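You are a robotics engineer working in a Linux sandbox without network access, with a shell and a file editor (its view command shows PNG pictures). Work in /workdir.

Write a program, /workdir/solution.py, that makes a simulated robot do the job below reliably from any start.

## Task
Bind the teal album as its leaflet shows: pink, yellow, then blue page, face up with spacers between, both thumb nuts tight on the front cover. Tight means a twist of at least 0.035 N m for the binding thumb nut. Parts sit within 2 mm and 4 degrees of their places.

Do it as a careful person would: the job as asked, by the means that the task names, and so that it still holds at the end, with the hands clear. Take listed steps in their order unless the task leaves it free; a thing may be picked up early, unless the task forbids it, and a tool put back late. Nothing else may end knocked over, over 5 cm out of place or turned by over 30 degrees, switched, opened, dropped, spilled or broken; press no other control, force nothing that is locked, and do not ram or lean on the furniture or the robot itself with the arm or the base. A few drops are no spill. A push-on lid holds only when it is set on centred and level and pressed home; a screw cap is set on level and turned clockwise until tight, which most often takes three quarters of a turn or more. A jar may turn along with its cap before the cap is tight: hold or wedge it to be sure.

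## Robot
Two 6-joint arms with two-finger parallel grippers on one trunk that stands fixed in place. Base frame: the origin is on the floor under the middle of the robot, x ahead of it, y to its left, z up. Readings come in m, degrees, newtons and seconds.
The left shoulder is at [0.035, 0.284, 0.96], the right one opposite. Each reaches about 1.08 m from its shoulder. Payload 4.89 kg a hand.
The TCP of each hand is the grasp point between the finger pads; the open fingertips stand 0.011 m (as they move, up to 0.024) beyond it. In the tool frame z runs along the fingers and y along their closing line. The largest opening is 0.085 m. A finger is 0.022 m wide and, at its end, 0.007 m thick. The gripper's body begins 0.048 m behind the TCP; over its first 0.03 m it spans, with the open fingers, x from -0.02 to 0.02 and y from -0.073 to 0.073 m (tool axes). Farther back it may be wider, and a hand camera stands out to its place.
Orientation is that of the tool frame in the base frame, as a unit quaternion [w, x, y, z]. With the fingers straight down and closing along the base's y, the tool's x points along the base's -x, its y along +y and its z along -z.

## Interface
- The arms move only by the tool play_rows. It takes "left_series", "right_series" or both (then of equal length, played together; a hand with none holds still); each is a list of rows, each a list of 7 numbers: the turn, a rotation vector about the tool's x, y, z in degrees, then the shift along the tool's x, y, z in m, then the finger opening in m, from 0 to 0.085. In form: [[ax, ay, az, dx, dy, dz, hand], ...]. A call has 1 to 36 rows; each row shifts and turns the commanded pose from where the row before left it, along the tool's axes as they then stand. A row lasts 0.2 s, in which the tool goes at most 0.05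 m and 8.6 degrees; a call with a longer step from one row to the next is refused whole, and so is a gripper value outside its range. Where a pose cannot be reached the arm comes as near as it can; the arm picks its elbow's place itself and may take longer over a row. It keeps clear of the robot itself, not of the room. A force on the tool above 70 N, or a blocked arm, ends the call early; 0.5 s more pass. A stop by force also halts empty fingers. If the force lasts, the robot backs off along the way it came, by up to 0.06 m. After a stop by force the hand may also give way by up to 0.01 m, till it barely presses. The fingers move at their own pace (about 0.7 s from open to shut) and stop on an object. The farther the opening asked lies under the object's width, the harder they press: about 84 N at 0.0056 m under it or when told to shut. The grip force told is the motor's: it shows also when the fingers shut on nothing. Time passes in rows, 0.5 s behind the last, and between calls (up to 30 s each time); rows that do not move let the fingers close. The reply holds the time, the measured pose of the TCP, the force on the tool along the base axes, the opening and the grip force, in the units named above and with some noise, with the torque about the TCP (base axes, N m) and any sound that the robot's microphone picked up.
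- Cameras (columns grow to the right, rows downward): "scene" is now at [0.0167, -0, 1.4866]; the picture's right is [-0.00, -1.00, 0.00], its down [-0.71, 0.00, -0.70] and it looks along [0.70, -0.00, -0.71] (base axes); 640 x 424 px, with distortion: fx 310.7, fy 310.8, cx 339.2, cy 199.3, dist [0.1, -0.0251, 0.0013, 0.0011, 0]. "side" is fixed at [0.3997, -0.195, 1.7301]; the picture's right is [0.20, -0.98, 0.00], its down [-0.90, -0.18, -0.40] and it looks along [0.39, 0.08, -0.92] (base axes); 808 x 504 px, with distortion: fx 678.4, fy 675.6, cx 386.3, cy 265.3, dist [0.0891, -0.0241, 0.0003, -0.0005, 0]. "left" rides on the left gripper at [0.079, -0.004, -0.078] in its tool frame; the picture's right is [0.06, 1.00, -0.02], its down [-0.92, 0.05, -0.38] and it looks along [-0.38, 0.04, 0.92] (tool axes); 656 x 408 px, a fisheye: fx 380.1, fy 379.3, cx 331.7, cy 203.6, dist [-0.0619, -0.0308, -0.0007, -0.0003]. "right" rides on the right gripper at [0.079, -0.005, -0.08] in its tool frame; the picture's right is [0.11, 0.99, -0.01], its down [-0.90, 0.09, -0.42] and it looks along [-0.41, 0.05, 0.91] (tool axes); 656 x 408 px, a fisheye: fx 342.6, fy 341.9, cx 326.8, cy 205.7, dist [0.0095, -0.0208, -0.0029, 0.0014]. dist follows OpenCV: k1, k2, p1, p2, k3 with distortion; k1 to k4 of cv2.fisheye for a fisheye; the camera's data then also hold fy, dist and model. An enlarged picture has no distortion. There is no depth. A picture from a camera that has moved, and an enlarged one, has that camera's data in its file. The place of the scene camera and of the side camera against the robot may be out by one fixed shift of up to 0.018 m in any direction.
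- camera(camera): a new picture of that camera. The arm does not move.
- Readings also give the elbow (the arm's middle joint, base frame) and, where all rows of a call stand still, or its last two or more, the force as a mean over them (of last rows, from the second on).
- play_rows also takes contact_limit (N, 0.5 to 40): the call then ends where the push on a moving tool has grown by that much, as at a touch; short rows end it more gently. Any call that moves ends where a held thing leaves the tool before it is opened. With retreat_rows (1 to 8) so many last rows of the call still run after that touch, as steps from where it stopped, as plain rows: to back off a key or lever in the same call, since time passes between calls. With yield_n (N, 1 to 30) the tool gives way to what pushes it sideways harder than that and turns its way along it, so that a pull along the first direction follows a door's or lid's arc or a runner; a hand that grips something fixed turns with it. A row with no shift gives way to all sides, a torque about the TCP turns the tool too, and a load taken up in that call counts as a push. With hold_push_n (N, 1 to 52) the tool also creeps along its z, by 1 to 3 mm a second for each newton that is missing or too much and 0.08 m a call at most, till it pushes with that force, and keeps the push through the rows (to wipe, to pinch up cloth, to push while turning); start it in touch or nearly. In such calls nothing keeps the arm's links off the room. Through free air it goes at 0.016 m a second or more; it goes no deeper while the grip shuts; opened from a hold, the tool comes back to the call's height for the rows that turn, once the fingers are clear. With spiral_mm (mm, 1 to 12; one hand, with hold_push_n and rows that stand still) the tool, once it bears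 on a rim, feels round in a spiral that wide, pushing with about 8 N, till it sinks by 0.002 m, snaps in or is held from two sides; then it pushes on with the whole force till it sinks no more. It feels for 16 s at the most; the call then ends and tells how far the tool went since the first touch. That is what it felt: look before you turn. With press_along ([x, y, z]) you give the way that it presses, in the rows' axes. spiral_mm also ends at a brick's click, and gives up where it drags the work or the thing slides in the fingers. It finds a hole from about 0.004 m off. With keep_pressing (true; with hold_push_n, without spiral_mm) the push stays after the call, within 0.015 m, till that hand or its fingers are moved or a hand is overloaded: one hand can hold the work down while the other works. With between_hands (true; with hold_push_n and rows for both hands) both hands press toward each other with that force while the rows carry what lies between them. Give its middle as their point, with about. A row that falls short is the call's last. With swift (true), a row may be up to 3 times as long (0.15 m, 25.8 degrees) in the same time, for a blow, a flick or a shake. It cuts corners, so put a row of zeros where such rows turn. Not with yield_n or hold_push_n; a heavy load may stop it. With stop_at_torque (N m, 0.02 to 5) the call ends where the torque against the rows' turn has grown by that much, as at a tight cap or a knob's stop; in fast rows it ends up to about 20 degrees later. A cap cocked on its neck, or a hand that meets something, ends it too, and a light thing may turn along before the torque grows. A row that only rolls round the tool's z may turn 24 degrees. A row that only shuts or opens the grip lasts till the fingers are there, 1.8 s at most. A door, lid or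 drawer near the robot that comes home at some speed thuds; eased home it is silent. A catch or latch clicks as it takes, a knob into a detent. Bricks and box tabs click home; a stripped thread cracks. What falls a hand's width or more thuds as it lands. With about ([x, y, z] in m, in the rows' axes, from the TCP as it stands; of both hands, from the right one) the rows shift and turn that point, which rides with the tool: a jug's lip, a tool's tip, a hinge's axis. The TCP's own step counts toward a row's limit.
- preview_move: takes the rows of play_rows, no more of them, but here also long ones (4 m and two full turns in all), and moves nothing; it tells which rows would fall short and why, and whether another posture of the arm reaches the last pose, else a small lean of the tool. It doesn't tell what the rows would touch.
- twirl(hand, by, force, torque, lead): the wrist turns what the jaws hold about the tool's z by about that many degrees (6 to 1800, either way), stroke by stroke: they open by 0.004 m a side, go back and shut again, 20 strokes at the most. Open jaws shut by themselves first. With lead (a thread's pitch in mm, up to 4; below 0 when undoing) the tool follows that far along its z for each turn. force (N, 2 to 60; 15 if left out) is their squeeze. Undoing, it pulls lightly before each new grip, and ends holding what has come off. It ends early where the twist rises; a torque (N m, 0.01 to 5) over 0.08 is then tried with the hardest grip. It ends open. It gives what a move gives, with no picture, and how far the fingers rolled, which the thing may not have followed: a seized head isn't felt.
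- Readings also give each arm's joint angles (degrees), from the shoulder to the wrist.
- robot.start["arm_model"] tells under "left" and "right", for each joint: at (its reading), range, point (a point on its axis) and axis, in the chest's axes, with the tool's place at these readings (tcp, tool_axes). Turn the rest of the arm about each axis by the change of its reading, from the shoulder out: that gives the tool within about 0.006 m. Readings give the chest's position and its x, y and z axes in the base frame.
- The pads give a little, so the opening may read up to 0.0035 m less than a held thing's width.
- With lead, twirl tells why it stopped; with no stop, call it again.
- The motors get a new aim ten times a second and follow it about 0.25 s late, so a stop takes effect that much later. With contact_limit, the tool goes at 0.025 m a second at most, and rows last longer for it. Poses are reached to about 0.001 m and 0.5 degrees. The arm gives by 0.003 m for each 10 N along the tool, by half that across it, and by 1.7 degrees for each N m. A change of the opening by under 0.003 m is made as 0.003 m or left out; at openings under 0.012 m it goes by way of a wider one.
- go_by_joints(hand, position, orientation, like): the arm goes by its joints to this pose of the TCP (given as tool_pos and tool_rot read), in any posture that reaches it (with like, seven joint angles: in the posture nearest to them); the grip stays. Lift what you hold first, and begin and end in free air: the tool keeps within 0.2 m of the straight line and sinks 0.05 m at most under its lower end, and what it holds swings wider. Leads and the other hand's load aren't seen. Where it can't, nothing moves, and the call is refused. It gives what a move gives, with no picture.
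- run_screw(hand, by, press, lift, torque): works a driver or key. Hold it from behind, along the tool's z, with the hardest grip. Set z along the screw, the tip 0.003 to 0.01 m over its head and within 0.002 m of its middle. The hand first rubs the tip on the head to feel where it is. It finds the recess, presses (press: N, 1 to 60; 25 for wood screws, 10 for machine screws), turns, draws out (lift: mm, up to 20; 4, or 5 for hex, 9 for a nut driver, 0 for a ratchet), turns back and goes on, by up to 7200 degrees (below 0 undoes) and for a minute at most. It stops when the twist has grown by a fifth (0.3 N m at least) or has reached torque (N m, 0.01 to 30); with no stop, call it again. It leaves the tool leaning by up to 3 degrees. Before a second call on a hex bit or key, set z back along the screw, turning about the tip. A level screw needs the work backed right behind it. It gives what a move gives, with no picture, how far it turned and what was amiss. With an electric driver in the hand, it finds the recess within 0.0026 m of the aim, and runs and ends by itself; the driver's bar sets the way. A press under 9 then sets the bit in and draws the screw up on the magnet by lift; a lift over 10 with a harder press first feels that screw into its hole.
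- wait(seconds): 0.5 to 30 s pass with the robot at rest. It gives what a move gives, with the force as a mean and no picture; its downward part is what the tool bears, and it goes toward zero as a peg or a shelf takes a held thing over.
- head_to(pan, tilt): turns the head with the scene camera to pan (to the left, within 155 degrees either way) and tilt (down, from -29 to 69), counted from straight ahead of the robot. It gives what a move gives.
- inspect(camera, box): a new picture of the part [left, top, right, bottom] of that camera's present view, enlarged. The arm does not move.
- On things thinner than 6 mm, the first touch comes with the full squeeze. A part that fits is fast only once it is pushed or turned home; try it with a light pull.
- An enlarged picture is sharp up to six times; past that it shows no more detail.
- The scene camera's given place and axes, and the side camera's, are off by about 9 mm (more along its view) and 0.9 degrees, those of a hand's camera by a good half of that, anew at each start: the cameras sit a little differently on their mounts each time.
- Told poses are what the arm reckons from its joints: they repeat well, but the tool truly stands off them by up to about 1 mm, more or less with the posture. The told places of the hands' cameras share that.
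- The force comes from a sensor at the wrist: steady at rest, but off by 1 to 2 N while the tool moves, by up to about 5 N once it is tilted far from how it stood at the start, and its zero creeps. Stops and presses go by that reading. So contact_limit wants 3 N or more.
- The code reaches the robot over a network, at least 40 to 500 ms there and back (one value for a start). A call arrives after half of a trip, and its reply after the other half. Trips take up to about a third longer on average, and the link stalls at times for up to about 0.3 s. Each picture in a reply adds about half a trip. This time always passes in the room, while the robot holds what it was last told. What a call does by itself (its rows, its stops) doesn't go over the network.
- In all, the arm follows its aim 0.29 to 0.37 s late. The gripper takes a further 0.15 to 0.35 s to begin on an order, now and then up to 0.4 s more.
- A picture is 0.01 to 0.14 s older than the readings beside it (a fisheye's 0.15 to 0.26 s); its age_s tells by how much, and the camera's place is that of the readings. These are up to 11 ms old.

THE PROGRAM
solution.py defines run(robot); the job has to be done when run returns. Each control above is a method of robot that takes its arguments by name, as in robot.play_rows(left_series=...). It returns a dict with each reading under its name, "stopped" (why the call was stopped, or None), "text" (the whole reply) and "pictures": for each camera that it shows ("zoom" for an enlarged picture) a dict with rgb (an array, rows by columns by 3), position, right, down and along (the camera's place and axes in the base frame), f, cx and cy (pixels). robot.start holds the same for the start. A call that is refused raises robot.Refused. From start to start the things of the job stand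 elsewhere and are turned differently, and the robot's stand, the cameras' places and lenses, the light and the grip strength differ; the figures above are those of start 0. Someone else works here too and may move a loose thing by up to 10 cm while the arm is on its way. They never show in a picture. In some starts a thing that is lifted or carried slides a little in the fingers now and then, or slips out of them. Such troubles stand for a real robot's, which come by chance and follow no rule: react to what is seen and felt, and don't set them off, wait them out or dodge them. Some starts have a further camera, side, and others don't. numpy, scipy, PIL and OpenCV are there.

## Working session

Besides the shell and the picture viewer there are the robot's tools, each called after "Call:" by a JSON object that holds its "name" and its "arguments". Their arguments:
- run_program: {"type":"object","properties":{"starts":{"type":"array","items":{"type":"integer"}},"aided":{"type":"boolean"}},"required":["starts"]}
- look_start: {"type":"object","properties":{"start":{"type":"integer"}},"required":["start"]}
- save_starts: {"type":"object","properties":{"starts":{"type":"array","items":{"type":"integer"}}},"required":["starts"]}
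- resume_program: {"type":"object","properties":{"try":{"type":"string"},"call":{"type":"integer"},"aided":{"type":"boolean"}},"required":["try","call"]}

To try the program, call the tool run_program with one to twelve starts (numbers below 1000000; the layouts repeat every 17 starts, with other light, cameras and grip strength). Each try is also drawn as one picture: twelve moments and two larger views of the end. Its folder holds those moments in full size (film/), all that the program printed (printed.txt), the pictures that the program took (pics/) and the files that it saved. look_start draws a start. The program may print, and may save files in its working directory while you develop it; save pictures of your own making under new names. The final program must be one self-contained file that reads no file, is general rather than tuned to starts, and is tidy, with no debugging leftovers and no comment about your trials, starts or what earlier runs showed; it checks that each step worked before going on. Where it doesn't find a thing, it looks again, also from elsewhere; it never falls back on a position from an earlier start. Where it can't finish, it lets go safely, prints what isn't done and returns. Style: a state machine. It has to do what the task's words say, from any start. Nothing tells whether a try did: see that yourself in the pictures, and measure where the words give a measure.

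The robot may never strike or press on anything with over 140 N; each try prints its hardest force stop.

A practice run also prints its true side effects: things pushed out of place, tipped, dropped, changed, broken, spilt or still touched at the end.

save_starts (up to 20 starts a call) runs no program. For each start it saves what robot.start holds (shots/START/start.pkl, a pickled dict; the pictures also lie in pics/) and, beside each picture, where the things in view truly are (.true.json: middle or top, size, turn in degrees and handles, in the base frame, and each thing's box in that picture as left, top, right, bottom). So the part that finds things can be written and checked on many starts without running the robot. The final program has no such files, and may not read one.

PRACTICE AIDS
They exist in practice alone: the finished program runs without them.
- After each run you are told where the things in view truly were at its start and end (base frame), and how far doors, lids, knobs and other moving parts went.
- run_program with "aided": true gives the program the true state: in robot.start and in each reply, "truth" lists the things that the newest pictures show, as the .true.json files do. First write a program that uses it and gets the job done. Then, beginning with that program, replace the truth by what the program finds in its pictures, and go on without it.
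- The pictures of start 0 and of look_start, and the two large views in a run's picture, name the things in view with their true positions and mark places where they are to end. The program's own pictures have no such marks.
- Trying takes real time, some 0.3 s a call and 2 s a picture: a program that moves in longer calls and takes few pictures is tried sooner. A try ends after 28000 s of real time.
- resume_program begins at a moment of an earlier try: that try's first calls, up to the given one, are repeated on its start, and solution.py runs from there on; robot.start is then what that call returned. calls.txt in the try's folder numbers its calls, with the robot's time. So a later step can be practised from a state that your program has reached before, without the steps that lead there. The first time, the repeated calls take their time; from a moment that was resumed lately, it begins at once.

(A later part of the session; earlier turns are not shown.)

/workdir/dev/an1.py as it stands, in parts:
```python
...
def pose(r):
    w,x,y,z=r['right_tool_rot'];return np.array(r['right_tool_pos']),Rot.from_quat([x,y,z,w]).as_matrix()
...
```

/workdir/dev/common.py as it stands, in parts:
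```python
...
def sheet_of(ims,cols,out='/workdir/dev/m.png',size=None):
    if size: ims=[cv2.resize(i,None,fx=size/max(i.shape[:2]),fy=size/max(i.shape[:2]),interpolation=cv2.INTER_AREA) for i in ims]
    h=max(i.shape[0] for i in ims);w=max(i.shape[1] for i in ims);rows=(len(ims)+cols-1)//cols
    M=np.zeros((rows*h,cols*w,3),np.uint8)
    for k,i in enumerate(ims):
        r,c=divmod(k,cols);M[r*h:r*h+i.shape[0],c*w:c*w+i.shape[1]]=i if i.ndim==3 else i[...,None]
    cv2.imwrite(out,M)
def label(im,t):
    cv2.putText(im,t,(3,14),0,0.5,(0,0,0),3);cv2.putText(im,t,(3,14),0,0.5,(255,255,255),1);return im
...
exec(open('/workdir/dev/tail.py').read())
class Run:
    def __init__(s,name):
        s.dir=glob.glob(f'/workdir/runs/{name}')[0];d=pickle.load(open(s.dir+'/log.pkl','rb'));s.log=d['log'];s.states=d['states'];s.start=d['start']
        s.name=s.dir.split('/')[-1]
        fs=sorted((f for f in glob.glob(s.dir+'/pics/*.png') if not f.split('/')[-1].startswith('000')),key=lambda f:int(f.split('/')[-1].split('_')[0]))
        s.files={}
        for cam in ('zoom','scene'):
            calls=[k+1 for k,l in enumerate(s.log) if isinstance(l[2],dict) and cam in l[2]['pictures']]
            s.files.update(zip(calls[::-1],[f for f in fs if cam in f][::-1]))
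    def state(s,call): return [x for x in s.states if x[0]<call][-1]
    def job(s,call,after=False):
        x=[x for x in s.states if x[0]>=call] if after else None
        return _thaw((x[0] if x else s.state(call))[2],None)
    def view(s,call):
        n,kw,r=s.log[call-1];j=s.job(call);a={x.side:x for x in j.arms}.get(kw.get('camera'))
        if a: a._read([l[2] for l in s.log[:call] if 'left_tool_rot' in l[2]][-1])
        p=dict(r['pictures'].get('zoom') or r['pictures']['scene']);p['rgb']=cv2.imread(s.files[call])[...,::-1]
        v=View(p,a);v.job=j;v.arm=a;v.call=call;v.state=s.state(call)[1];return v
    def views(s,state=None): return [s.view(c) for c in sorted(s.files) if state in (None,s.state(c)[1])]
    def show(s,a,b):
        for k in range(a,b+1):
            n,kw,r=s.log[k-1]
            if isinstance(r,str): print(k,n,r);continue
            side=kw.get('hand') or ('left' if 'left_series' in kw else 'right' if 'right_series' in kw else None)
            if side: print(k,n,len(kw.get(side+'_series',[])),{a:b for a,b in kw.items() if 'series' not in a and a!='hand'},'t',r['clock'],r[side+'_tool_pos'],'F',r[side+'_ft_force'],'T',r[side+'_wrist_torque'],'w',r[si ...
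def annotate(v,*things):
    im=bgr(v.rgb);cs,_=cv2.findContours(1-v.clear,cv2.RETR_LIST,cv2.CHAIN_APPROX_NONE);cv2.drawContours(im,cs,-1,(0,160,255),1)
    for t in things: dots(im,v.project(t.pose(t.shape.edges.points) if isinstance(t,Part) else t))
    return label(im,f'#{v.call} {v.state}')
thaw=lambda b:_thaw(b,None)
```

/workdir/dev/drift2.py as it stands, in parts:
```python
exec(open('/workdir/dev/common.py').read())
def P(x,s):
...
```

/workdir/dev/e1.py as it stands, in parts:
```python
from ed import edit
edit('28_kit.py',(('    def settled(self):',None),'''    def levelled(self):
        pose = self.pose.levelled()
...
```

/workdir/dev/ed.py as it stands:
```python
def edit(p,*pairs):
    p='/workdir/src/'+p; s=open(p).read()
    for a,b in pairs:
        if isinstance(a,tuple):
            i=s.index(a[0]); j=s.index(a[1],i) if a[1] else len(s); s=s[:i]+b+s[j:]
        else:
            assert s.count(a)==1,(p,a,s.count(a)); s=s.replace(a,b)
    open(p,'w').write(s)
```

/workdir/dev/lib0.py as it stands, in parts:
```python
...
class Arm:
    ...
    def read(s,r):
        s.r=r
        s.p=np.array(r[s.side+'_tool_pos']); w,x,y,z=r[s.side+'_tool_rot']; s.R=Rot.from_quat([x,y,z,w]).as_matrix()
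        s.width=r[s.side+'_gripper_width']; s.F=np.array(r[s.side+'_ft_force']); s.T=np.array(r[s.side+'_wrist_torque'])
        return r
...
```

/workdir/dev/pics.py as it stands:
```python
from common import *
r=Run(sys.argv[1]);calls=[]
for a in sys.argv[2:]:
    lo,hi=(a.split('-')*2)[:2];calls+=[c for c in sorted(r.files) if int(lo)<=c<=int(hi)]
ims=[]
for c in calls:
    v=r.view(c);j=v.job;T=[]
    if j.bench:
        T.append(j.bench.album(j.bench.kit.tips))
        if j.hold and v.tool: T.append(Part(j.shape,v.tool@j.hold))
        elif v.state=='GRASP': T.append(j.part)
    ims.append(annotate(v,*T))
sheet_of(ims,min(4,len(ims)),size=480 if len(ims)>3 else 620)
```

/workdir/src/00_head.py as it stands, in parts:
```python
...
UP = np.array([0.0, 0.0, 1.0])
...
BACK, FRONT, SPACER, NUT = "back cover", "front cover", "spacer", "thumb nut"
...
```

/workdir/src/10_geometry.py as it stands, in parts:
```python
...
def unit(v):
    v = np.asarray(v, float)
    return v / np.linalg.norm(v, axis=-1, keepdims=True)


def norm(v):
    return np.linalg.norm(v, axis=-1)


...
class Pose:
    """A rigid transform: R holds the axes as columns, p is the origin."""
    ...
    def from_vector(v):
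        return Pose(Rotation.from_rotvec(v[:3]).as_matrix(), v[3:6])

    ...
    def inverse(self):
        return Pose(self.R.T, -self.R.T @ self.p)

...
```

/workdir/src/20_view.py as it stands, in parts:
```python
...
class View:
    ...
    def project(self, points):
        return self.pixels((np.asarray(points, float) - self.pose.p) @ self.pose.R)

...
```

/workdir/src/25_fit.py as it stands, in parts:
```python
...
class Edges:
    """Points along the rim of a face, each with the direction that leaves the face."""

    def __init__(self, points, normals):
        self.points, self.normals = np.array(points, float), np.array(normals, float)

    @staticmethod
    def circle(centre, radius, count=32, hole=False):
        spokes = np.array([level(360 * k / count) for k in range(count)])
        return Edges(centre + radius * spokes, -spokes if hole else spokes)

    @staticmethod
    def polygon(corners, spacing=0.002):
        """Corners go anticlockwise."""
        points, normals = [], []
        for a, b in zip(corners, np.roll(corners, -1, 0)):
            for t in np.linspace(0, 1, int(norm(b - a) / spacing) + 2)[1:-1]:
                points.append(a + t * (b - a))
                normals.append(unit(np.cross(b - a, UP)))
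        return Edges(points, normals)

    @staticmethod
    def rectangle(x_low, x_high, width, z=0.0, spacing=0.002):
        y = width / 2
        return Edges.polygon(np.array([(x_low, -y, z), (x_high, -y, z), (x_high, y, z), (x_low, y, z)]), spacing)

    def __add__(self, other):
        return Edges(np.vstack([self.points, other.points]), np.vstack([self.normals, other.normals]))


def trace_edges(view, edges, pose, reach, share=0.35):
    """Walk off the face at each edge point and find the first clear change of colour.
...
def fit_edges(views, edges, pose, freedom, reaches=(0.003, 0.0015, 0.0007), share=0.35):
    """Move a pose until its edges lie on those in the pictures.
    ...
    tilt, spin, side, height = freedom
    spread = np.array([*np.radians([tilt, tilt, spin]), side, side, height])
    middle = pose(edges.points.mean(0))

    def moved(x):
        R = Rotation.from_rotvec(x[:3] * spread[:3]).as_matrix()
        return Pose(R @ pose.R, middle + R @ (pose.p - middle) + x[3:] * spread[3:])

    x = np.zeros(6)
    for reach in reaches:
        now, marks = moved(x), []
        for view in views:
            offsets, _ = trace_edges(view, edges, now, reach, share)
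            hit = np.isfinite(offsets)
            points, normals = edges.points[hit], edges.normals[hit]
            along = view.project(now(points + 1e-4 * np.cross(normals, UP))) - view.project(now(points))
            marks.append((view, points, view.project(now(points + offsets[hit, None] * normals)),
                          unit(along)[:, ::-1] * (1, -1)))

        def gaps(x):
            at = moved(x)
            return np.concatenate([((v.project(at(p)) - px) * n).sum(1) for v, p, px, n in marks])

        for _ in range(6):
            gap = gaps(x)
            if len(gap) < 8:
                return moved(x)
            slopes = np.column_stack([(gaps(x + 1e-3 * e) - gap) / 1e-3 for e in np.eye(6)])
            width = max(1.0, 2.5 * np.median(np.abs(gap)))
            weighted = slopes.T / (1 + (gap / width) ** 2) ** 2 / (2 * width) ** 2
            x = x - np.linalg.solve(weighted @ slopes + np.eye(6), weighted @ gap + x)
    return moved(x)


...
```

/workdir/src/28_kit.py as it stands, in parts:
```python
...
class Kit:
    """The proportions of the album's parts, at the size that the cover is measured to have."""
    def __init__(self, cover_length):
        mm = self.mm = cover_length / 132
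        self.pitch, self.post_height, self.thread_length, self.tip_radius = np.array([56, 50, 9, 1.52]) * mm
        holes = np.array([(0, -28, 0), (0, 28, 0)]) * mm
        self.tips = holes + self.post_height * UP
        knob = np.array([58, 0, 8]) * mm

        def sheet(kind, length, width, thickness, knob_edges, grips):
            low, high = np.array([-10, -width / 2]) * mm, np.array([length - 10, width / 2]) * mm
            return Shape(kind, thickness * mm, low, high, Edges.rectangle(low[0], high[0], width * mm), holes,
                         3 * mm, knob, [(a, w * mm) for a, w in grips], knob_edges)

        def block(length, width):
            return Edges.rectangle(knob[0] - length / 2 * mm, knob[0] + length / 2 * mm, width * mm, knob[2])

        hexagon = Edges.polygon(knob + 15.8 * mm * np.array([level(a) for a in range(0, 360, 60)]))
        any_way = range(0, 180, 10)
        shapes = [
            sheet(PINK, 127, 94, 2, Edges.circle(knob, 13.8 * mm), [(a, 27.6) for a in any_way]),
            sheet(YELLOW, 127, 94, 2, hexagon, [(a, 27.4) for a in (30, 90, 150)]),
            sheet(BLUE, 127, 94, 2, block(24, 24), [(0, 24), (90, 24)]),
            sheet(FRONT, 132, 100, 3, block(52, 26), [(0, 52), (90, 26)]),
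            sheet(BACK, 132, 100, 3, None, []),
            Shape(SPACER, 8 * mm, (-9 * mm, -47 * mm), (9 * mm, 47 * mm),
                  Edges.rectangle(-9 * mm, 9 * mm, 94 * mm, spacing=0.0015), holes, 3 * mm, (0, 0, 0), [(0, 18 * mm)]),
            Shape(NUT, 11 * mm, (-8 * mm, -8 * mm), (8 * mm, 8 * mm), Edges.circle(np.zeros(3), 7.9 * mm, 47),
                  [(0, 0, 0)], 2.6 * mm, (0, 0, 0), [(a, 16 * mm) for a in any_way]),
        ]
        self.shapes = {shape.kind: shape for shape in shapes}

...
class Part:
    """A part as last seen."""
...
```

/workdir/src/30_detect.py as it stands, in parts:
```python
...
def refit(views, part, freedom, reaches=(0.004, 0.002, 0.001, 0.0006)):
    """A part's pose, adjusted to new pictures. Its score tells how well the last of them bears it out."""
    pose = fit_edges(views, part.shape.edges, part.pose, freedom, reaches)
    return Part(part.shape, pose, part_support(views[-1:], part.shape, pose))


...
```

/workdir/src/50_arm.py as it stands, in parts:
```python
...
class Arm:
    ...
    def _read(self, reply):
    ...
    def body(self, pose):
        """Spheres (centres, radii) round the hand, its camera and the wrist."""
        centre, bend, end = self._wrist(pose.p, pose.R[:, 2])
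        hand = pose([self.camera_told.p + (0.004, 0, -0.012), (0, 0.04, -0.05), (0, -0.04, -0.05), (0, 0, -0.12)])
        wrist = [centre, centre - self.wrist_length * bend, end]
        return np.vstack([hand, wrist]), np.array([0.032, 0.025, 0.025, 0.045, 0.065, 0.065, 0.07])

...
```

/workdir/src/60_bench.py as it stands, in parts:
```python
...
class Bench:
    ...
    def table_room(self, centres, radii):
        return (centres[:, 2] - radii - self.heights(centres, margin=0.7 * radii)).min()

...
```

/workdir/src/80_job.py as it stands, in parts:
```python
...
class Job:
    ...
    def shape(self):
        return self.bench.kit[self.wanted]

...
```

View /workdir/dev/m.png

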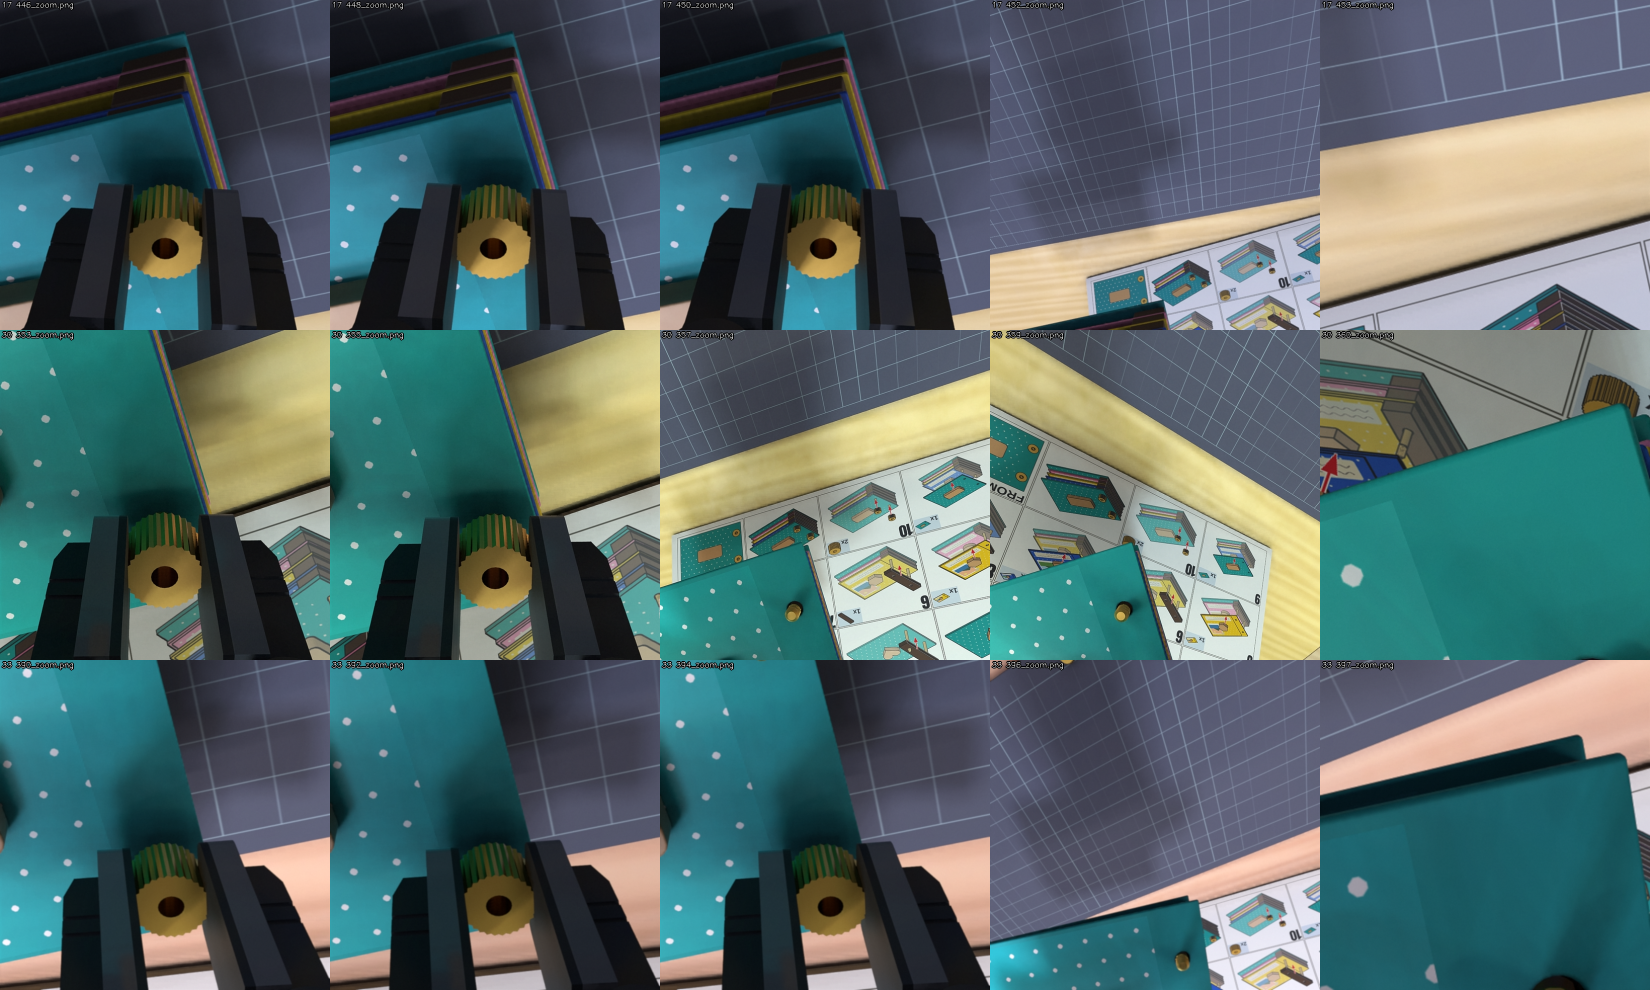

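```bash
cd /workdir/runs && grep -B9 -A3 -m1 "RELOCATE spacer" 022_start22/notes.txt | cut -c1-150; grep "RELOCATE spacer" 022_start22/notes.txt | cut -c1-40; grep -B8 -A8 "caught" 022_start31/notes.txt | cut -c1-150; grep -A1 "no longer\|landed" 022_*/notes.txt | grep RECOVER | cut -c1-70; cd ../dev; python3 - <<'E'
from common import *
import re
ims=[]
for n in (21,26,29,32):
    r=Run(f'022_start{n}'); L=open(r.dir+'/notes.txt').read().split('\n')
    for k,l in enumerate(L):
        if 'no longer' in l:
            c=int(L[k+1].split()[0][1:]); c0=max(x for x in r.files if x<c)
            v0=r.view(c0); v=r.view(c); j=v.job
            seen=refit([v0,v],j.part,(4,3,0.003,0.003)); s1=refit([v],j.part,(4,3,0.003,0.003))
            print(n,c,round(j.part.score,2),round(seen.score,2),round(s1.score,2),(s1.pose.p-j.part.pose.p)*1e3,j.part.pose.tilt,(j.part.pose.p[2]-j.bench.mat.p[2])*1e3)
            ims+=[label(annotate(v,j.part),' '*14+str(n))]
sheet_of(ims,4,size=420)
E
```

```text
#235 t544 cpu32 RECOVER spacer right w84.8 F[ 1.   -2.21 -0.93]
#236 t546 cpu32 CHOOSE spacer right w84.8 F[ 1.07 -2.03 -0.9 ]
#236 t546 cpu32 SEARCH spacer right w84.8 F[ 1.07 -2.03 -0.9 ]
#238 t548 cpu34 CHOOSE spacer right w84.8 F[ 1.8  -2.14 -0.94]
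#240 t554 cpu34 GRASP spacer right w84.8 F[ 1.12 -1.36 -0.66]
#248 t570 cpu35 ALIGN spacer right w17.6 F[-3.2 -0.6 -1.1] hold [-4.5 -0.3 21.3] tilt 35.0
   > held 0.99
   > held 1.0
   > held 0.96
#254 t581 cpu36 RELOCATE spacer right w17.6 F[-1.14 -2.21 -1.09] hold [-4.2  0.1 21.2] tilt 35.3
   > RELOCATE, spacer: the album is nowhere to be seen
#274 t605 cpu48 RECOVER spacer right w17.3 F[ 0.76 -1.77 -0.69] hold [-4.2  0.1 21.2] tilt 35.3
#275 t610 cpu48 ALIGN spacer right w17.3 F[ 0.72 -1.69 -0.7 ] hold [-4.2  0.1 21.2] tilt 35.3
#254 t581 cpu36 RELOCATE spacer right w1
#281 t621 cpu50 RELOCATE spacer right w1
#309 t664 cpu65 RELOCATE spacer right w1
   > held 0.89
#62 t143 cpu26 THREAD spacer left w18.0 F[-0.63  0.21 -0.08] hold [-1.   0.1 18.5] tilt 2.2 album [663.5 -76.4 745.4] -49.0
   > rub 0.001 -0.6
   > rise [0.2 1.5] (np.float64(1.0), np.float64(0.5273972602739726))
   > rub 0.001 -0.6
   > rise [0.4 1.8] (np.float64(1.0), np.float64(0.5136986301369864))
   > rub 0.0016 0.0
   > rise [0.3 1.6] (np.float64(0.9466666666666667), np.float64(0.5136986301369864))
   > THREAD, spacer: it is caught on the posts
#74 t176 cpu27 RECOVER spacer left w18.0 F[0.03 0.5  0.55] hold [-1.   0.1 18.5] tilt 2.2
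#76 t179 cpu27 ALIGN spacer left w18.0 F[-0.2 -0.1 -0.7] hold [-1.   0.1 18.5] tilt 2.2
   > held 0.95
#78 t181 cpu27 THREAD spacer left w18.0 F[-0.26  0.24 -0.04] hold [-0.3  0.1 17.4] tilt 1.0 album [662.2 -77.9 745.3] -49.0
   > rub 0.001 -0.2
   > rise [-0.2 -0.3] (np.float64(1.0), np.float64(0.5068493150684932))
   > rub 0.001 -0.1
   > rise [-1.1 -0.4] (np.float64(0.868421052631579), np.float64(0.5205479452054794))
022_start21/notes.txt-#164 t388 cpu36 RECOVER spacer right w25.3 F[0.7
022_start26/notes.txt-#55 t142 cpu19 RECOVER spacer left w24.4 F[ 0.06
022_start29/notes.txt-#192 t445 cpu31 RECOVER spacer right w24.4 F[-0.
022_start29/notes.txt-#198 t455 cpu31 RECOVER spacer right w24.4 F[ 0.
022_start29/notes.txt-#208 t474 cpu32 RECOVER spacer right w25.2 F[-0.
022_start29/notes.txt-#214 t488 cpu32 RECOVER spacer right w20.8 F[-0.
022_start32/notes.txt-#56 t146 cpu22 RECOVER spacer left w25.2 F[ 0.36
022_start32/notes.txt-#214 t523 cpu34 RECOVER spacer right w26.0 F[ 1.
022_start32/notes.txt-#220 t537 cpu34 RECOVER spacer right w26.0 F[ 0.
21 164 1.0 0.42 1.0 [-0.5108 -0.241  -0.3483] 7.915758263470571 6.035736138491732
26 55 0.97 0.14 0.2 [-1.1334  0.3892 -1.3338] 5.757734971570715 4.014023609318351
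29 192 0.91 0.45 0.82 [ 2.1354 -1.137  -5.8219] 21.761110133569932 5.385155365001282
29 198 0.92 0.43 0.75 [ 2.7479 -1.1867 -5.527 ] 18.727863434811088 3.8734227001875343
29 214 0.95 0.55 0.92 [-1.2695 -0.8577 -3.6306] 15.196508626734452 1.867988552366917
32 56 1.0 0.17 0.13 [ 0.1082  0.4349 -1.019 ] 0.0 7.217777262638836
32 214 0.99 0.5 0.99 [ 0.022  -0.3736 -0.7291] 0.0 2.026832711307769
32 220 0.99 0.52 0.98 [-0.0186 -0.378  -0.5438] 0.0 2.071347085820241
```

View /workdir/dev/m.png

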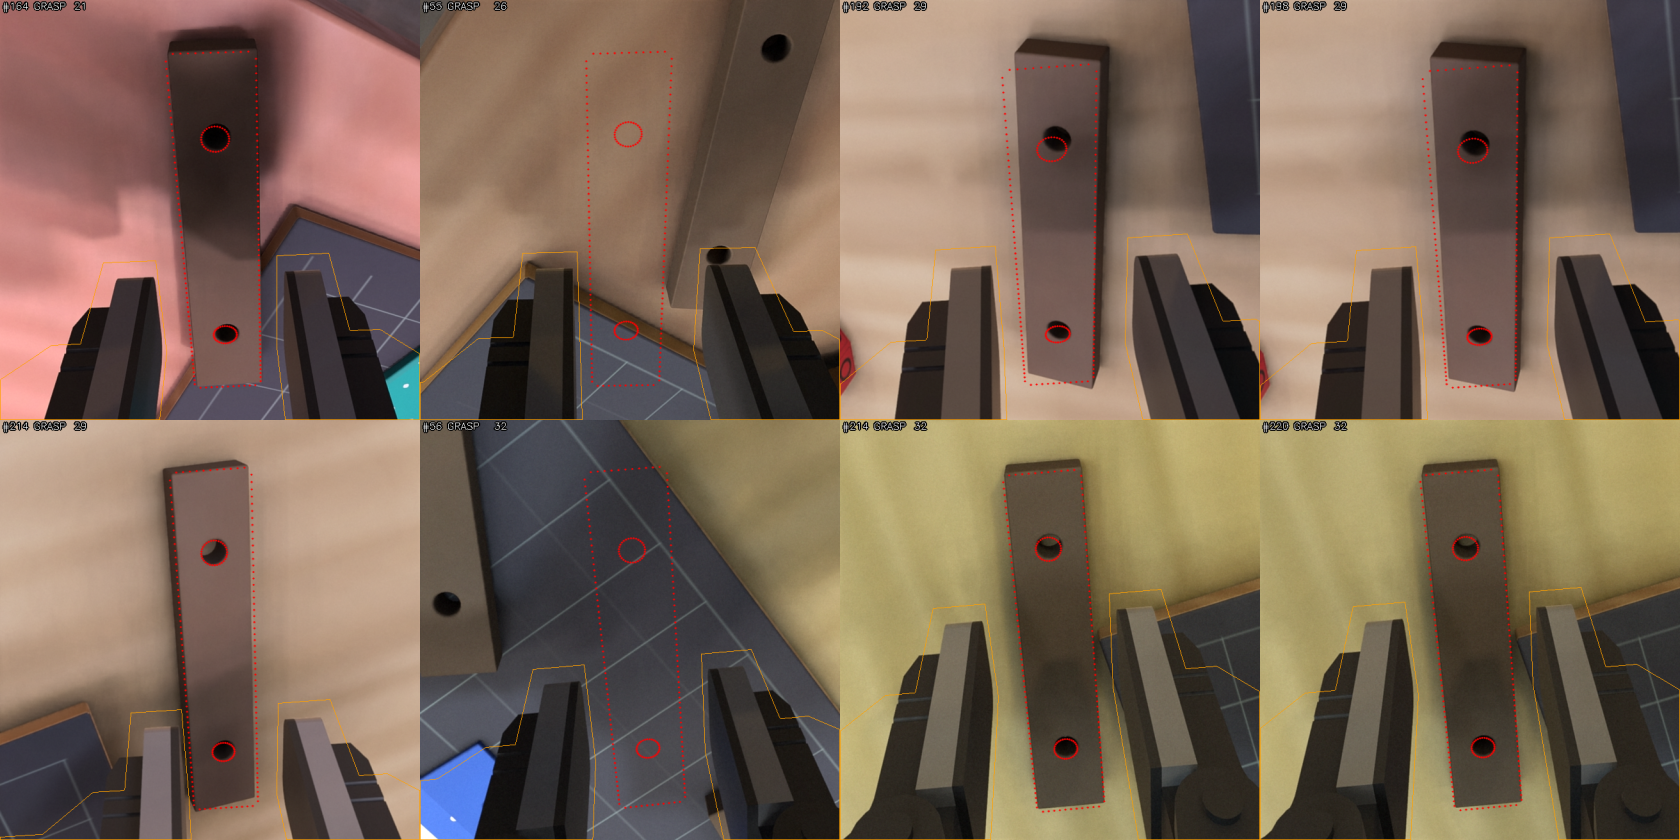

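```bash
cd /workdir/dev && cat > held.py <<'E'
from common import *
import os
def cases():
    for d in sorted(glob.glob('/workdir/runs/02[12]_*/log.pkl')):
        r=Run(d.split('/')[-2])
        for k,(c,st,_) in enumerate(r.states[:-1]):
            if st=='ALIGN' and r.states[k-1][1]=='GRASP':
                j=thaw(r.states[k][2]); cs=[x for x in sorted(r.files) if c<x<=r.states[k+1][0]]
                if j.wanted==SPACER and cs and j.part.pose.tilt<0.1:
                    v=r.view(cs[0]); b=j.bench
                    g=min((b.mat.p[2],b.mat.p[2]-0.006),key=lambda z:abs(z+j.shape.thickness-j.part.pose.p[2]))
                    dz=j.part.pose.p[2]-g-j.shape.thickness
                    yield r.name[:3]+r.name[9:]+f'#{cs[0]}',v,Part(j.shape,v.tool@j.hold),dz
def fit2(views, edges, groups, pose, freedom, reaches, share=0.35, bevel=0.0003):
    tilt, spin, side, height = freedom
    n=6+groups.max()+1
    spread = np.array([*np.radians([tilt, tilt, spin]), side, side, height])
    middle = pose(edges.points.mean(0))
    def moved(x):
        R = Rotation.from_rotvec(x[:3] * spread[:3]).as_matrix()
        return Pose(R @ pose.R, middle + R @ (pose.p - middle) + x[3:6] * spread[3:])
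    x = np.zeros(n)
    for reach in reaches:
        now, marks = moved(x), []
        for view in views:
            offsets, _ = trace_edges(view, edges, now, reach, share)
            hit = np.isfinite(offsets)
            points, normals = edges.points[hit], edges.normals[hit]
            along = view.project(now(points + 1e-4 * np.cross(normals, UP))) - view.project(now(points))
            marks.append((view, points, normals, groups[hit], view.project(now(points + offsets[hit, None] * normals)), unit(along)[:, ::-1] * (1, -1)))
        def gaps(x):
            at = moved(x)
            return np.concatenate([((v.project(at(p+bevel*x[6+g,None]*nn)) - px) * n).sum(1) for v, p, nn, g, px, n in marks])
        for _ in range(6):
            gap = gaps(x)
            slopes = np.column_stack([(gaps(x + 1e-3 * e) - gap) / 1e-3 for e in np.eye(n)])
            width = max(1.0, 2.5 * np.median(np.abs(gap)))
            weighted = slopes.T / (1 + (gap / width) ** 2) ** 2 / (2 * width) ** 2
            x = x - np.linalg.solve(weighted @ slopes + np.eye(n), weighted @ gap + x)
    return moved(x)
if __name__=='__main__':
    RE=(0.004, 0.002, 0.001, 0.0006);F=(4,4,0.004,0.003)
    def G(s,kind):
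        n=len(s.outline.points)
        return {'all':np.zeros(n+64,int),'two':np.r_[np.zeros(n,int),np.ones(64,int)],'three':np.r_[(abs(s.outline.normals[:,1])>0.5)*2,np.ones(64,int)]}[kind]
    V={'now':lambda v,p:fit_edges([v],p.shape.edges,p.pose,F,RE),
       'share.7':lambda v,p:fit_edges([v],p.shape.edges,fit_edges([v],p.shape.edges,p.pose,F,RE[:2]),F,RE[2:],0.7),
       'share.99':lambda v,p:fit_edges([v],p.shape.edges,fit_edges([v],p.shape.edges,p.pose,F,RE[:2]),F,RE[2:],0.99),
       'all':lambda v,p:fit2([v],p.shape.edges,G(p.shape,'all'),p.pose,F,RE),
       'two':lambda v,p:fit2([v],p.shape.edges,G(p.shape,'two'),p.pose,F,RE),
       'two.7':lambda v,p:fit2([v],p.shape.edges,G(p.shape,'two'),p.pose,F,RE,0.7),
       'three':lambda v,p:fit2([v],p.shape.edges,G(p.shape,'three'),p.pose,F,RE),
       'two t1':lambda v,p:fit2([v],p.shape.edges,G(p.shape,'two'),p.pose,(0.5,4,0.004,0.003),RE)}
    T=[];N=[]
    for name,v,p,dz in cases():
        row=[]
        s=unit(p.pose.p-v.pose.p); y=v.tool.R[:,1]; u=unit(np.cross(y,s))
        for f in V.values():
            q=f(v,p); d=(q.p-p.pose.p)*1e3; rv=Rotation.from_matrix(q.R@p.pose.R.T).as_rotvec(degrees=True)@v.tool.R
            row.append([d@s,d@u,d@y,rv[1],rv[0]])
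        T.append(row);N.append((name,dz*1e3))
    T=np.array(T); pickle.dump((T,N),open('held.pkl','wb'))
    still=abs(np.median(T[:,:,1],1))<0.9
    print(len(T),still.sum(),'dz',np.std([n[1] for n in N]),np.mean([n[1] for n in N]))
    for k,n in enumerate(V): print('%-9s'%n,'mean',T[still,k].mean(0).round(2),'sd',T[still,k].std(0).round(2),'max',abs(T[still,k]).max(0).round(1))
    for i in np.where(~still|(abs(T[:,:,0]).max(1)>2.2))[0]: print(N[i][0],'%.1f'%N[i][1],'sight',T[i,:,0].round(1),'perp %.1f'%T[i,4,1],'pitch',T[i,:,3].round(1))
E
python3 held.py
```

```text
45 44 dz 0.670382849373786 -0.4667788078111294
now       mean [-0.09  0.08  0.13 -0.2   0.35] sd [0.77 0.28 0.39 0.52 1.04] max [2.7 0.8 1.1 2.9 6.5]
share.7   mean [-0.31  0.06  0.13 -0.1   0.4 ] sd [0.72 0.29 0.38 0.51 1.18] max [2.  0.8 1.1 2.9 7. ]
share.99  mean [-0.37  0.05  0.13 -0.05  0.37] sd [0.73 0.29 0.38 0.51 1.18] max [2.3 0.7 1.1 2.8 7.1]
all       mean [-0.23  0.07  0.13 -0.15  0.21] sd [0.68 0.28 0.39 0.48 0.84] max [1.8 0.7 1.1 2.8 5.2]
two       mean [-0.78  0.03  0.13  0.1   0.13] sd [0.66 0.28 0.38 0.45 0.5 ] max [2.1 0.7 1.1 2.4 3. ]
two.7     mean [-0.86  0.01  0.12  0.16  0.14] sd [0.65 0.29 0.38 0.45 0.52] max [2.2 0.7 1.1 2.4 3.2]
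three     mean [-0.68  0.03  0.14  0.05  0.14] sd [0.63 0.28 0.38 0.46 0.53] max [1.9 0.7 1.1 2.6 3.2]
two t1    mean [-0.64  0.04  0.12  0.06  0.01] sd [0.71 0.28 0.38 0.12 0.07] max [2.2 0.8 1.1 0.4 0.4]
02125#165 -0.9 sight [-1.3 -2.  -2.3 -1.3 -2.1 -2.2 -1.9 -1.9] perp -0.1 pitch [-0.1  0.3  0.5 -0.1  0.2  0.3  0.2  0.1]
02212#94 -0.8 sight [0.7 0.6 0.6 0.6 0.1 0.1 0.2 0.2] perp 1.3 pitch [-0.1 -0.1 -0.1 -0.1  0.1  0.1  0.1  0.1]
02226#248 0.2 sight [ 2.7 -0.6 -0.6  1.8  0.6 -1.4 -0.1 -0.2] perp 0.1 pitch [-1.2 -0.  -0.  -0.7 -0.5  0.2 -0.2 -0.2]
02232#234 -0.3 sight [1.4 1.5 1.1 1.4 1.2 1.1 1.2 2.2] perp 0.7 pitch [1.  0.9 1.1 0.9 1.  1.1 1.  0.4]
```

```bash
cd /workdir/dev && python3 - <<'E'
from ed import edit
edit('25_fit.py',
('''    """Points along the rim of a face, each with the direction that leaves the face."""

    def __init__(self, points, normals):
        self.points, self.normals = np.array(points, float), np.array(normals, float)
''','''    """Points along the rim of a face, each with the direction that leaves the face.
    Depending on the light, a rounded rim may show up to `bevel` off its true place."""

    def __init__(self, points, normals, bevel=0.0):
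        self.points, self.normals = np.array(points, float), np.array(normals, float)
        self.bevel = np.broadcast_to(bevel, len(points))
'''),
('def polygon(corners, spacing=0.002):','def polygon(corners, spacing=0.002, bevel=0.0):'),
('        return Edges(points, normals)\n','        return Edges(points, normals, bevel)\n'),
('width, z=0.0, spacing=0.002):','width, z=0.0, **options):'),
('(x_low, y, z)]), spacing)','(x_low, y, z)]), **options)'),
('np.vstack([self.normals, other.normals]))','np.vstack([self.normals, other.normals]),\n                     np.append(self.bevel, other.bevel))'),
('x[3:] * spread[3:])','x[3:6] * spread[3:])'),
('x = np.zeros(6)','x = np.zeros(7)'),
('''            marks.append((view, points, view.project(now(points + offsets[hit, None] * normals)),
                          unit(along)[:, ::-1] * (1, -1)))''','''            marks.append((view, points, edges.bevel[hit, None] * normals,
                          view.project(now(points + offsets[hit, None] * normals)), unit(along)[:, ::-1] * (1, -1)))'''),
('[((v.project(at(p)) - px) * n).sum(1) for v, p, px, n in marks]','[((v.project(at(p + x[6] * b)) - px) * n).sum(1) for v, p, b, px, n in marks]'),
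('for e in np.eye(6)]','for e in np.eye(7)]'),('slopes + np.eye(6)','slopes + np.eye(7)'))
edit('28_kit.py',('''                  Edges.rectangle(-9 * mm, 9 * mm, 94 * mm, spacing=0.0015), holes, 3 * mm, (0, 0, 0), [(0, 18 * mm)]),''',
'''                  Edges.rectangle(-9 * mm, 9 * mm, 94 * mm, spacing=0.0015, bevel=0.0003),
                  holes, 3 * mm, (0, 0, 0), [(0, 18 * mm)]),'''))
s=open('common.py').read()
s=s.replace("class Run:","""_thaw0=_thaw
def _thaw(b,robot):
    j=_thaw0(b,robot)
    if j.bench:
        k=Kit(j.bench.kit.mm*132)
        for n,sh in j.bench.kit.shapes.items(): sh.__dict__.update(k[n].__dict__)
    return j
class Run:""")
open('common.py','w').write(s)
E
cat > t.py <<'E'
from held import *
T=[];N=[]
for name,v,p,dz in cases():
    s=unit(p.pose.p-v.pose.p); y=v.tool.R[:,1]; u=unit(np.cross(y,s))
    Q=refit([v],p,(4,4,0.004,0.003));q=Q.pose; d=(q.p-p.pose.p)*1e3; rv=Rotation.from_matrix(q.R@p.pose.R.T).as_rotvec(degrees=True)@v.tool.R
    T.append([d@s,d@u,d@y,rv[1],rv[0],Q.score]);N.append(name)
T=np.array(T);print(T.mean(0),T.std(0),abs(T).max(0),np.sort(T[:,5])[:6],T[N.index('02226#248')])
# rises
R=[]
for d in sorted(glob.glob('/workdir/runs/022_*/log.pkl')):
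    r=Run(d.split('/')[-2])
    for k,(c,st,_) in enumerate(r.states[:-2]):
        if st=='ALIGN' and r.states[k+1][1]=='THREAD':
            j=thaw(r.states[k][2])
            if j.wanted!=SPACER: continue
            v=r.view(r.states[k+1][0]); hold=v.tool.inverse()@refit([v],Part(j.shape,v.tool@j.hold),(4,4,0.004,0.003)).pose
            for x in [x for x in sorted(r.files) if r.states[k+1][0]<x<=r.states[k+2][0]]:
                w=r.view(x); held=w.tool@hold; s=j.shape
                seen=fit_edges([w],s.outline,held,(3,1,0.001,0.003)); R.append((((seen(s.holes)-held(s.holes))[:,2]*1e3).max().round(1),r.name[9:],x))
print(len(R),np.std([x[0] for x in R]),sorted(R)[::-1][:20])
E
python3 t.py; python3 pics.py 022_start22 250-260 321-330
```

```text
[-0.7062  0.0549  0.1167  0.0924  0.1055  0.9556] [0.6486 0.3381 0.3833 0.4065 0.3774 0.0473] [2.1313 1.3494 1.0803 2.1126 2.0269 1.    ] [0.8134 0.8175 0.869  0.8753 0.881  0.8912] [ 0.5864  0.1085 -0.2511 -0.4789  0.1942  0.881 ]
100 0.47561644210434945 [(np.float64(1.4), '32', 299), (np.float64(1.3), '32', 341), (np.float64(1.3), '32', 313), (np.float64(1.3), '32', 271), (np.float64(1.2), '32', 285), (np.float64(1.1), '32', 153), (np.float64(1.0), '32', 327), (np.float64(1.0), '12', 50), (np.float64(0.8), '26', 309), (np.float64(0.7), '32', 167), (np.float64(0.7), '26', 276), (np.float64(0.7), '26', 254), (np.float64(0.5), '26', 331), (np.float64(0.5), '26', 298), (np.float64(0.5), '26', 265), (np.float64(0.5), '26', 148), (np.float64(0.5), '22', 191), (np.float64(0.4), '31', 251), (np.float64(0.4), '12', 103), (np.float64(0.3), '26', 320)]
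```

View /workdir/dev/m.png

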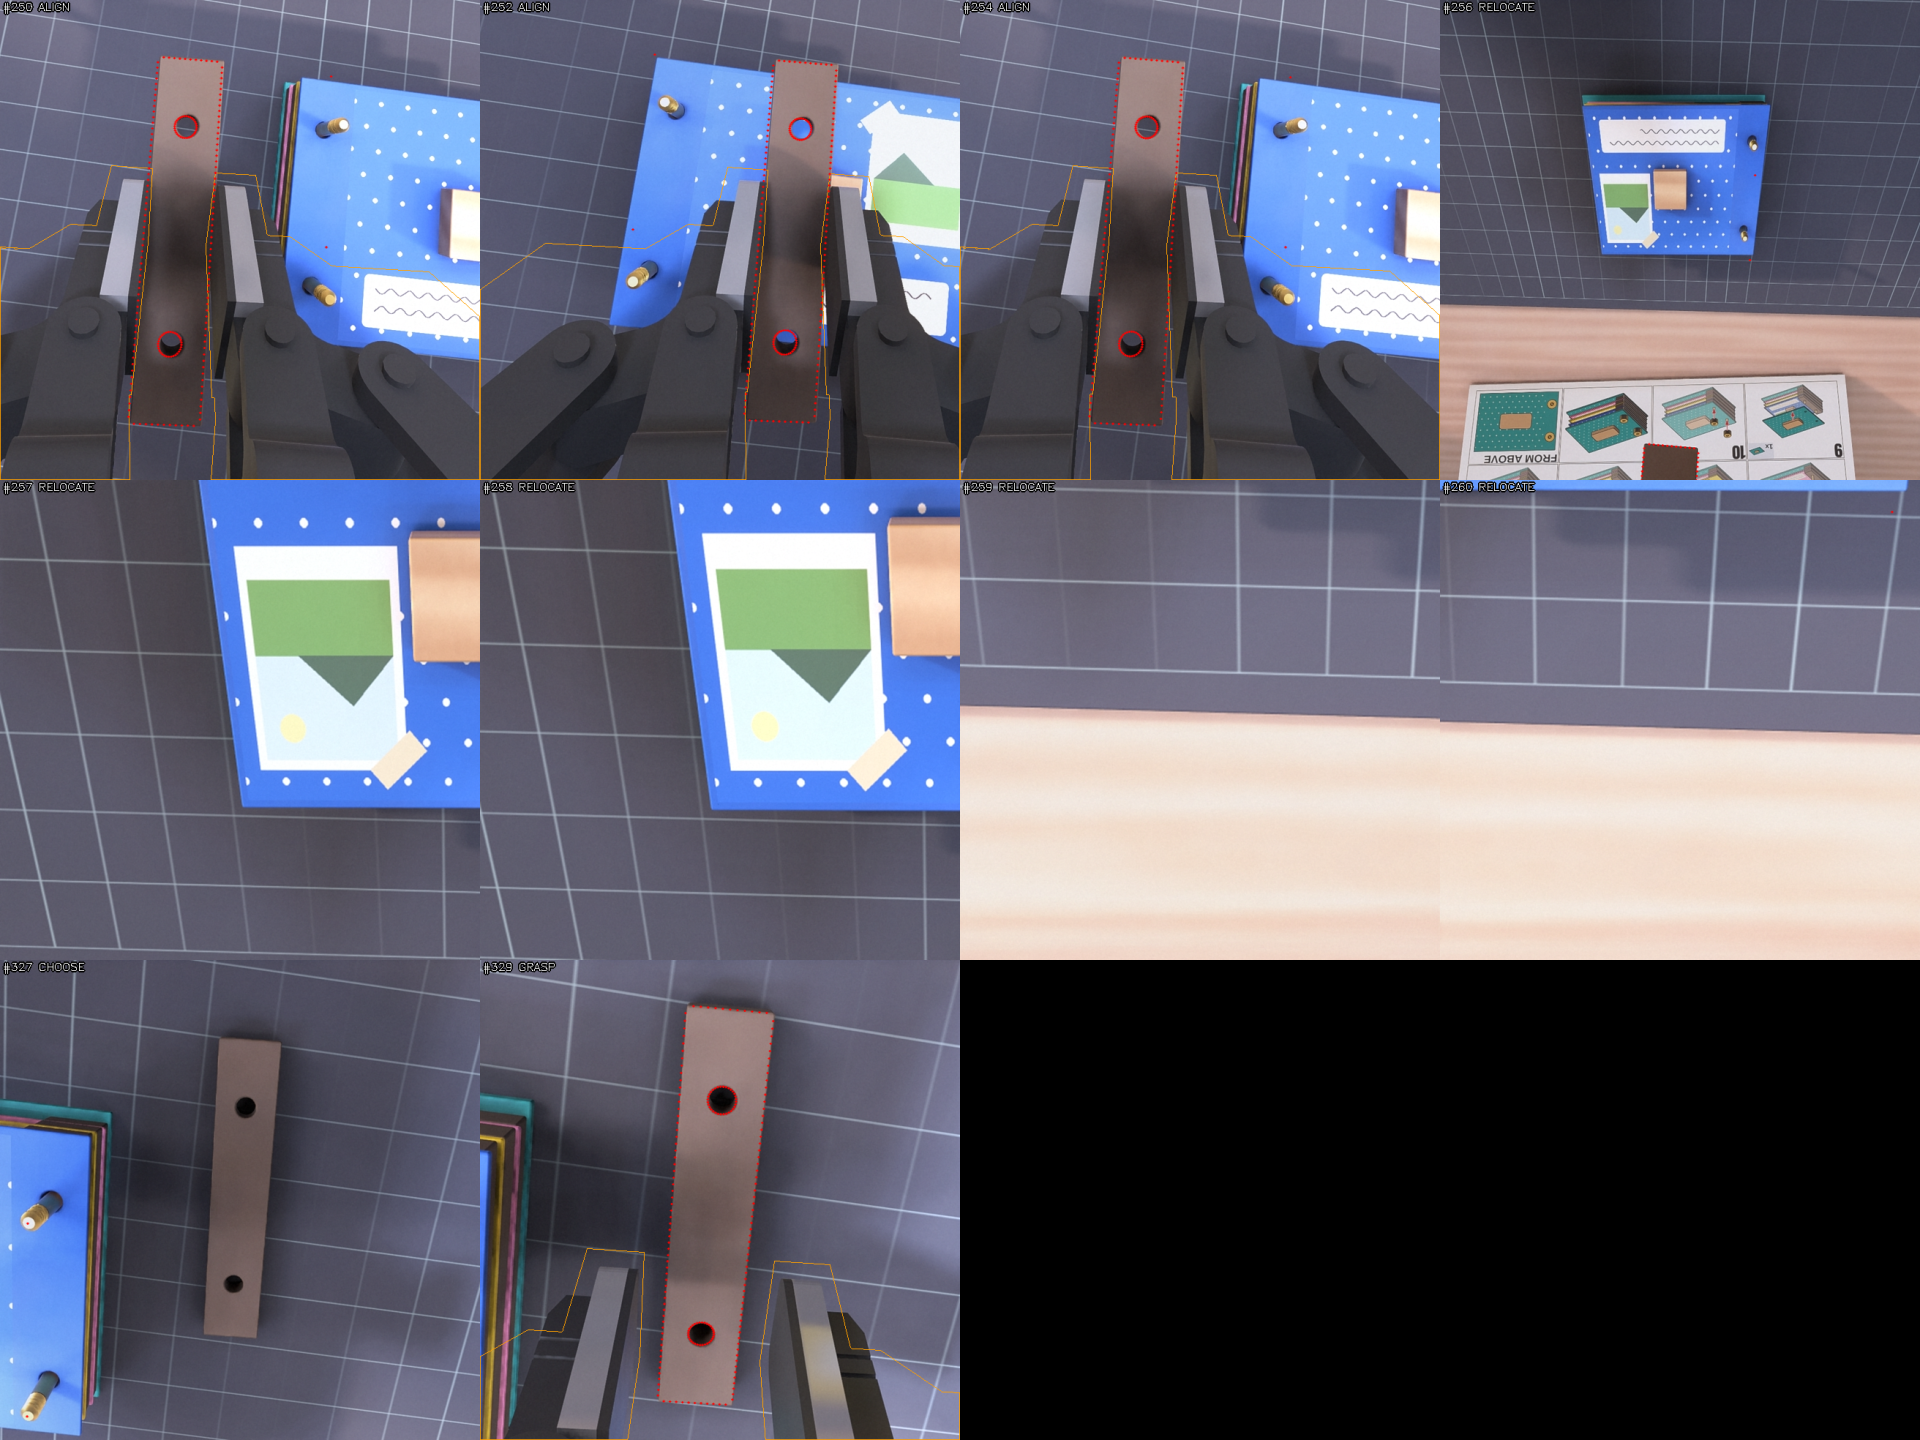

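```bash
cd /workdir/dev && grep -A16 "VERIFY blue" ../runs/022_start22/notes.txt | cut -c1-120; python3 - <<'E'
from common import *
r=Run('022_start22')
c0=[s[0] for s in r.states if s[1]=='VERIFY'][5]
j=r.job(c0+4); b=j.bench; tips=b.album(b.kit.tips)
for c in range(c0+1,250):
    n,kw,rep=r.log[c-1]
    if n!='play_rows': continue
    side='left' if 'left_series' in kw else 'right'; a={x.side:x for x in j.arms}[side]
    a._read([l[2] for l in r.log[:c-1] if 'left_tool_rot' in l[2]][-1]); P=a.pose; best=(9,)
    for row in kw[side+'_series']:
        P=P@Pose.from_vector([*np.radians(row[:3]),*row[3:6]]); C,R=a.body(P)
        d=norm(C[:,None]-tips).min(1)-R; best=min(best,(d.min(),d.argmin(),b.table_room(C,R)))
    if best[0]<0.12: print(c,side,np.round(best,3),round(180-P.tilt))
ims=[]
for c in [c for c in sorted(r.files) if c0<c<250]:
    v=r.view(c); ims.append(annotate(v,tips,*[p for p in v.job.bench.parts if p.kind==SPACER]))
sheet_of(ims,4,size=400)
E
```

```text
#221 t497 cpu28 VERIFY blue page left w32.8 F[ 0.3  0.1 -1.1]
#223 t500 cpu28 CHOOSE spacer left w85.1 F[-0.65  0.37 -0.26]
#226 t514 cpu29 GRASP spacer right w85.1 F[ 0.71 -2.02 -0.48]
#226 t514 cpu29 NUDGE spacer right w85.1 F[ 0.71 -2.02 -0.48]
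   > nudge right lean 55 turn 60 way [-20. -64.   0.]
#233 t538 cpu31 CHOOSE spacer right w0.0 F[-3.2 -1.3 -0.9]
   > CHOOSE, spacer: it is not where it was seen
#235 t544 cpu32 RECOVER spacer right w84.8 F[ 1.   -2.21 -0.93]
#236 t546 cpu32 CHOOSE spacer right w84.8 F[ 1.07 -2.03 -0.9 ]
#236 t546 cpu32 SEARCH spacer right w84.8 F[ 1.07 -2.03 -0.9 ]
#238 t548 cpu34 CHOOSE spacer right w84.8 F[ 1.8  -2.14 -0.94]
#240 t554 cpu34 GRASP spacer right w84.8 F[ 1.12 -1.36 -0.66]
#248 t570 cpu35 ALIGN spacer right w17.6 F[-3.2 -0.6 -1.1] hold [-4.5 -0.3 21.3] tilt 35.0
   > held 0.99
   > held 1.0
   > held 0.96
#254 t581 cpu36 RELOCATE spacer right w17.6 F[-1.14 -2.21 -1.09] hold [-4.2  0.1 21.2] tilt 35.3
222 left [0.081 1.    0.083] 7
249 right [0.066 1.    0.079] 35
```

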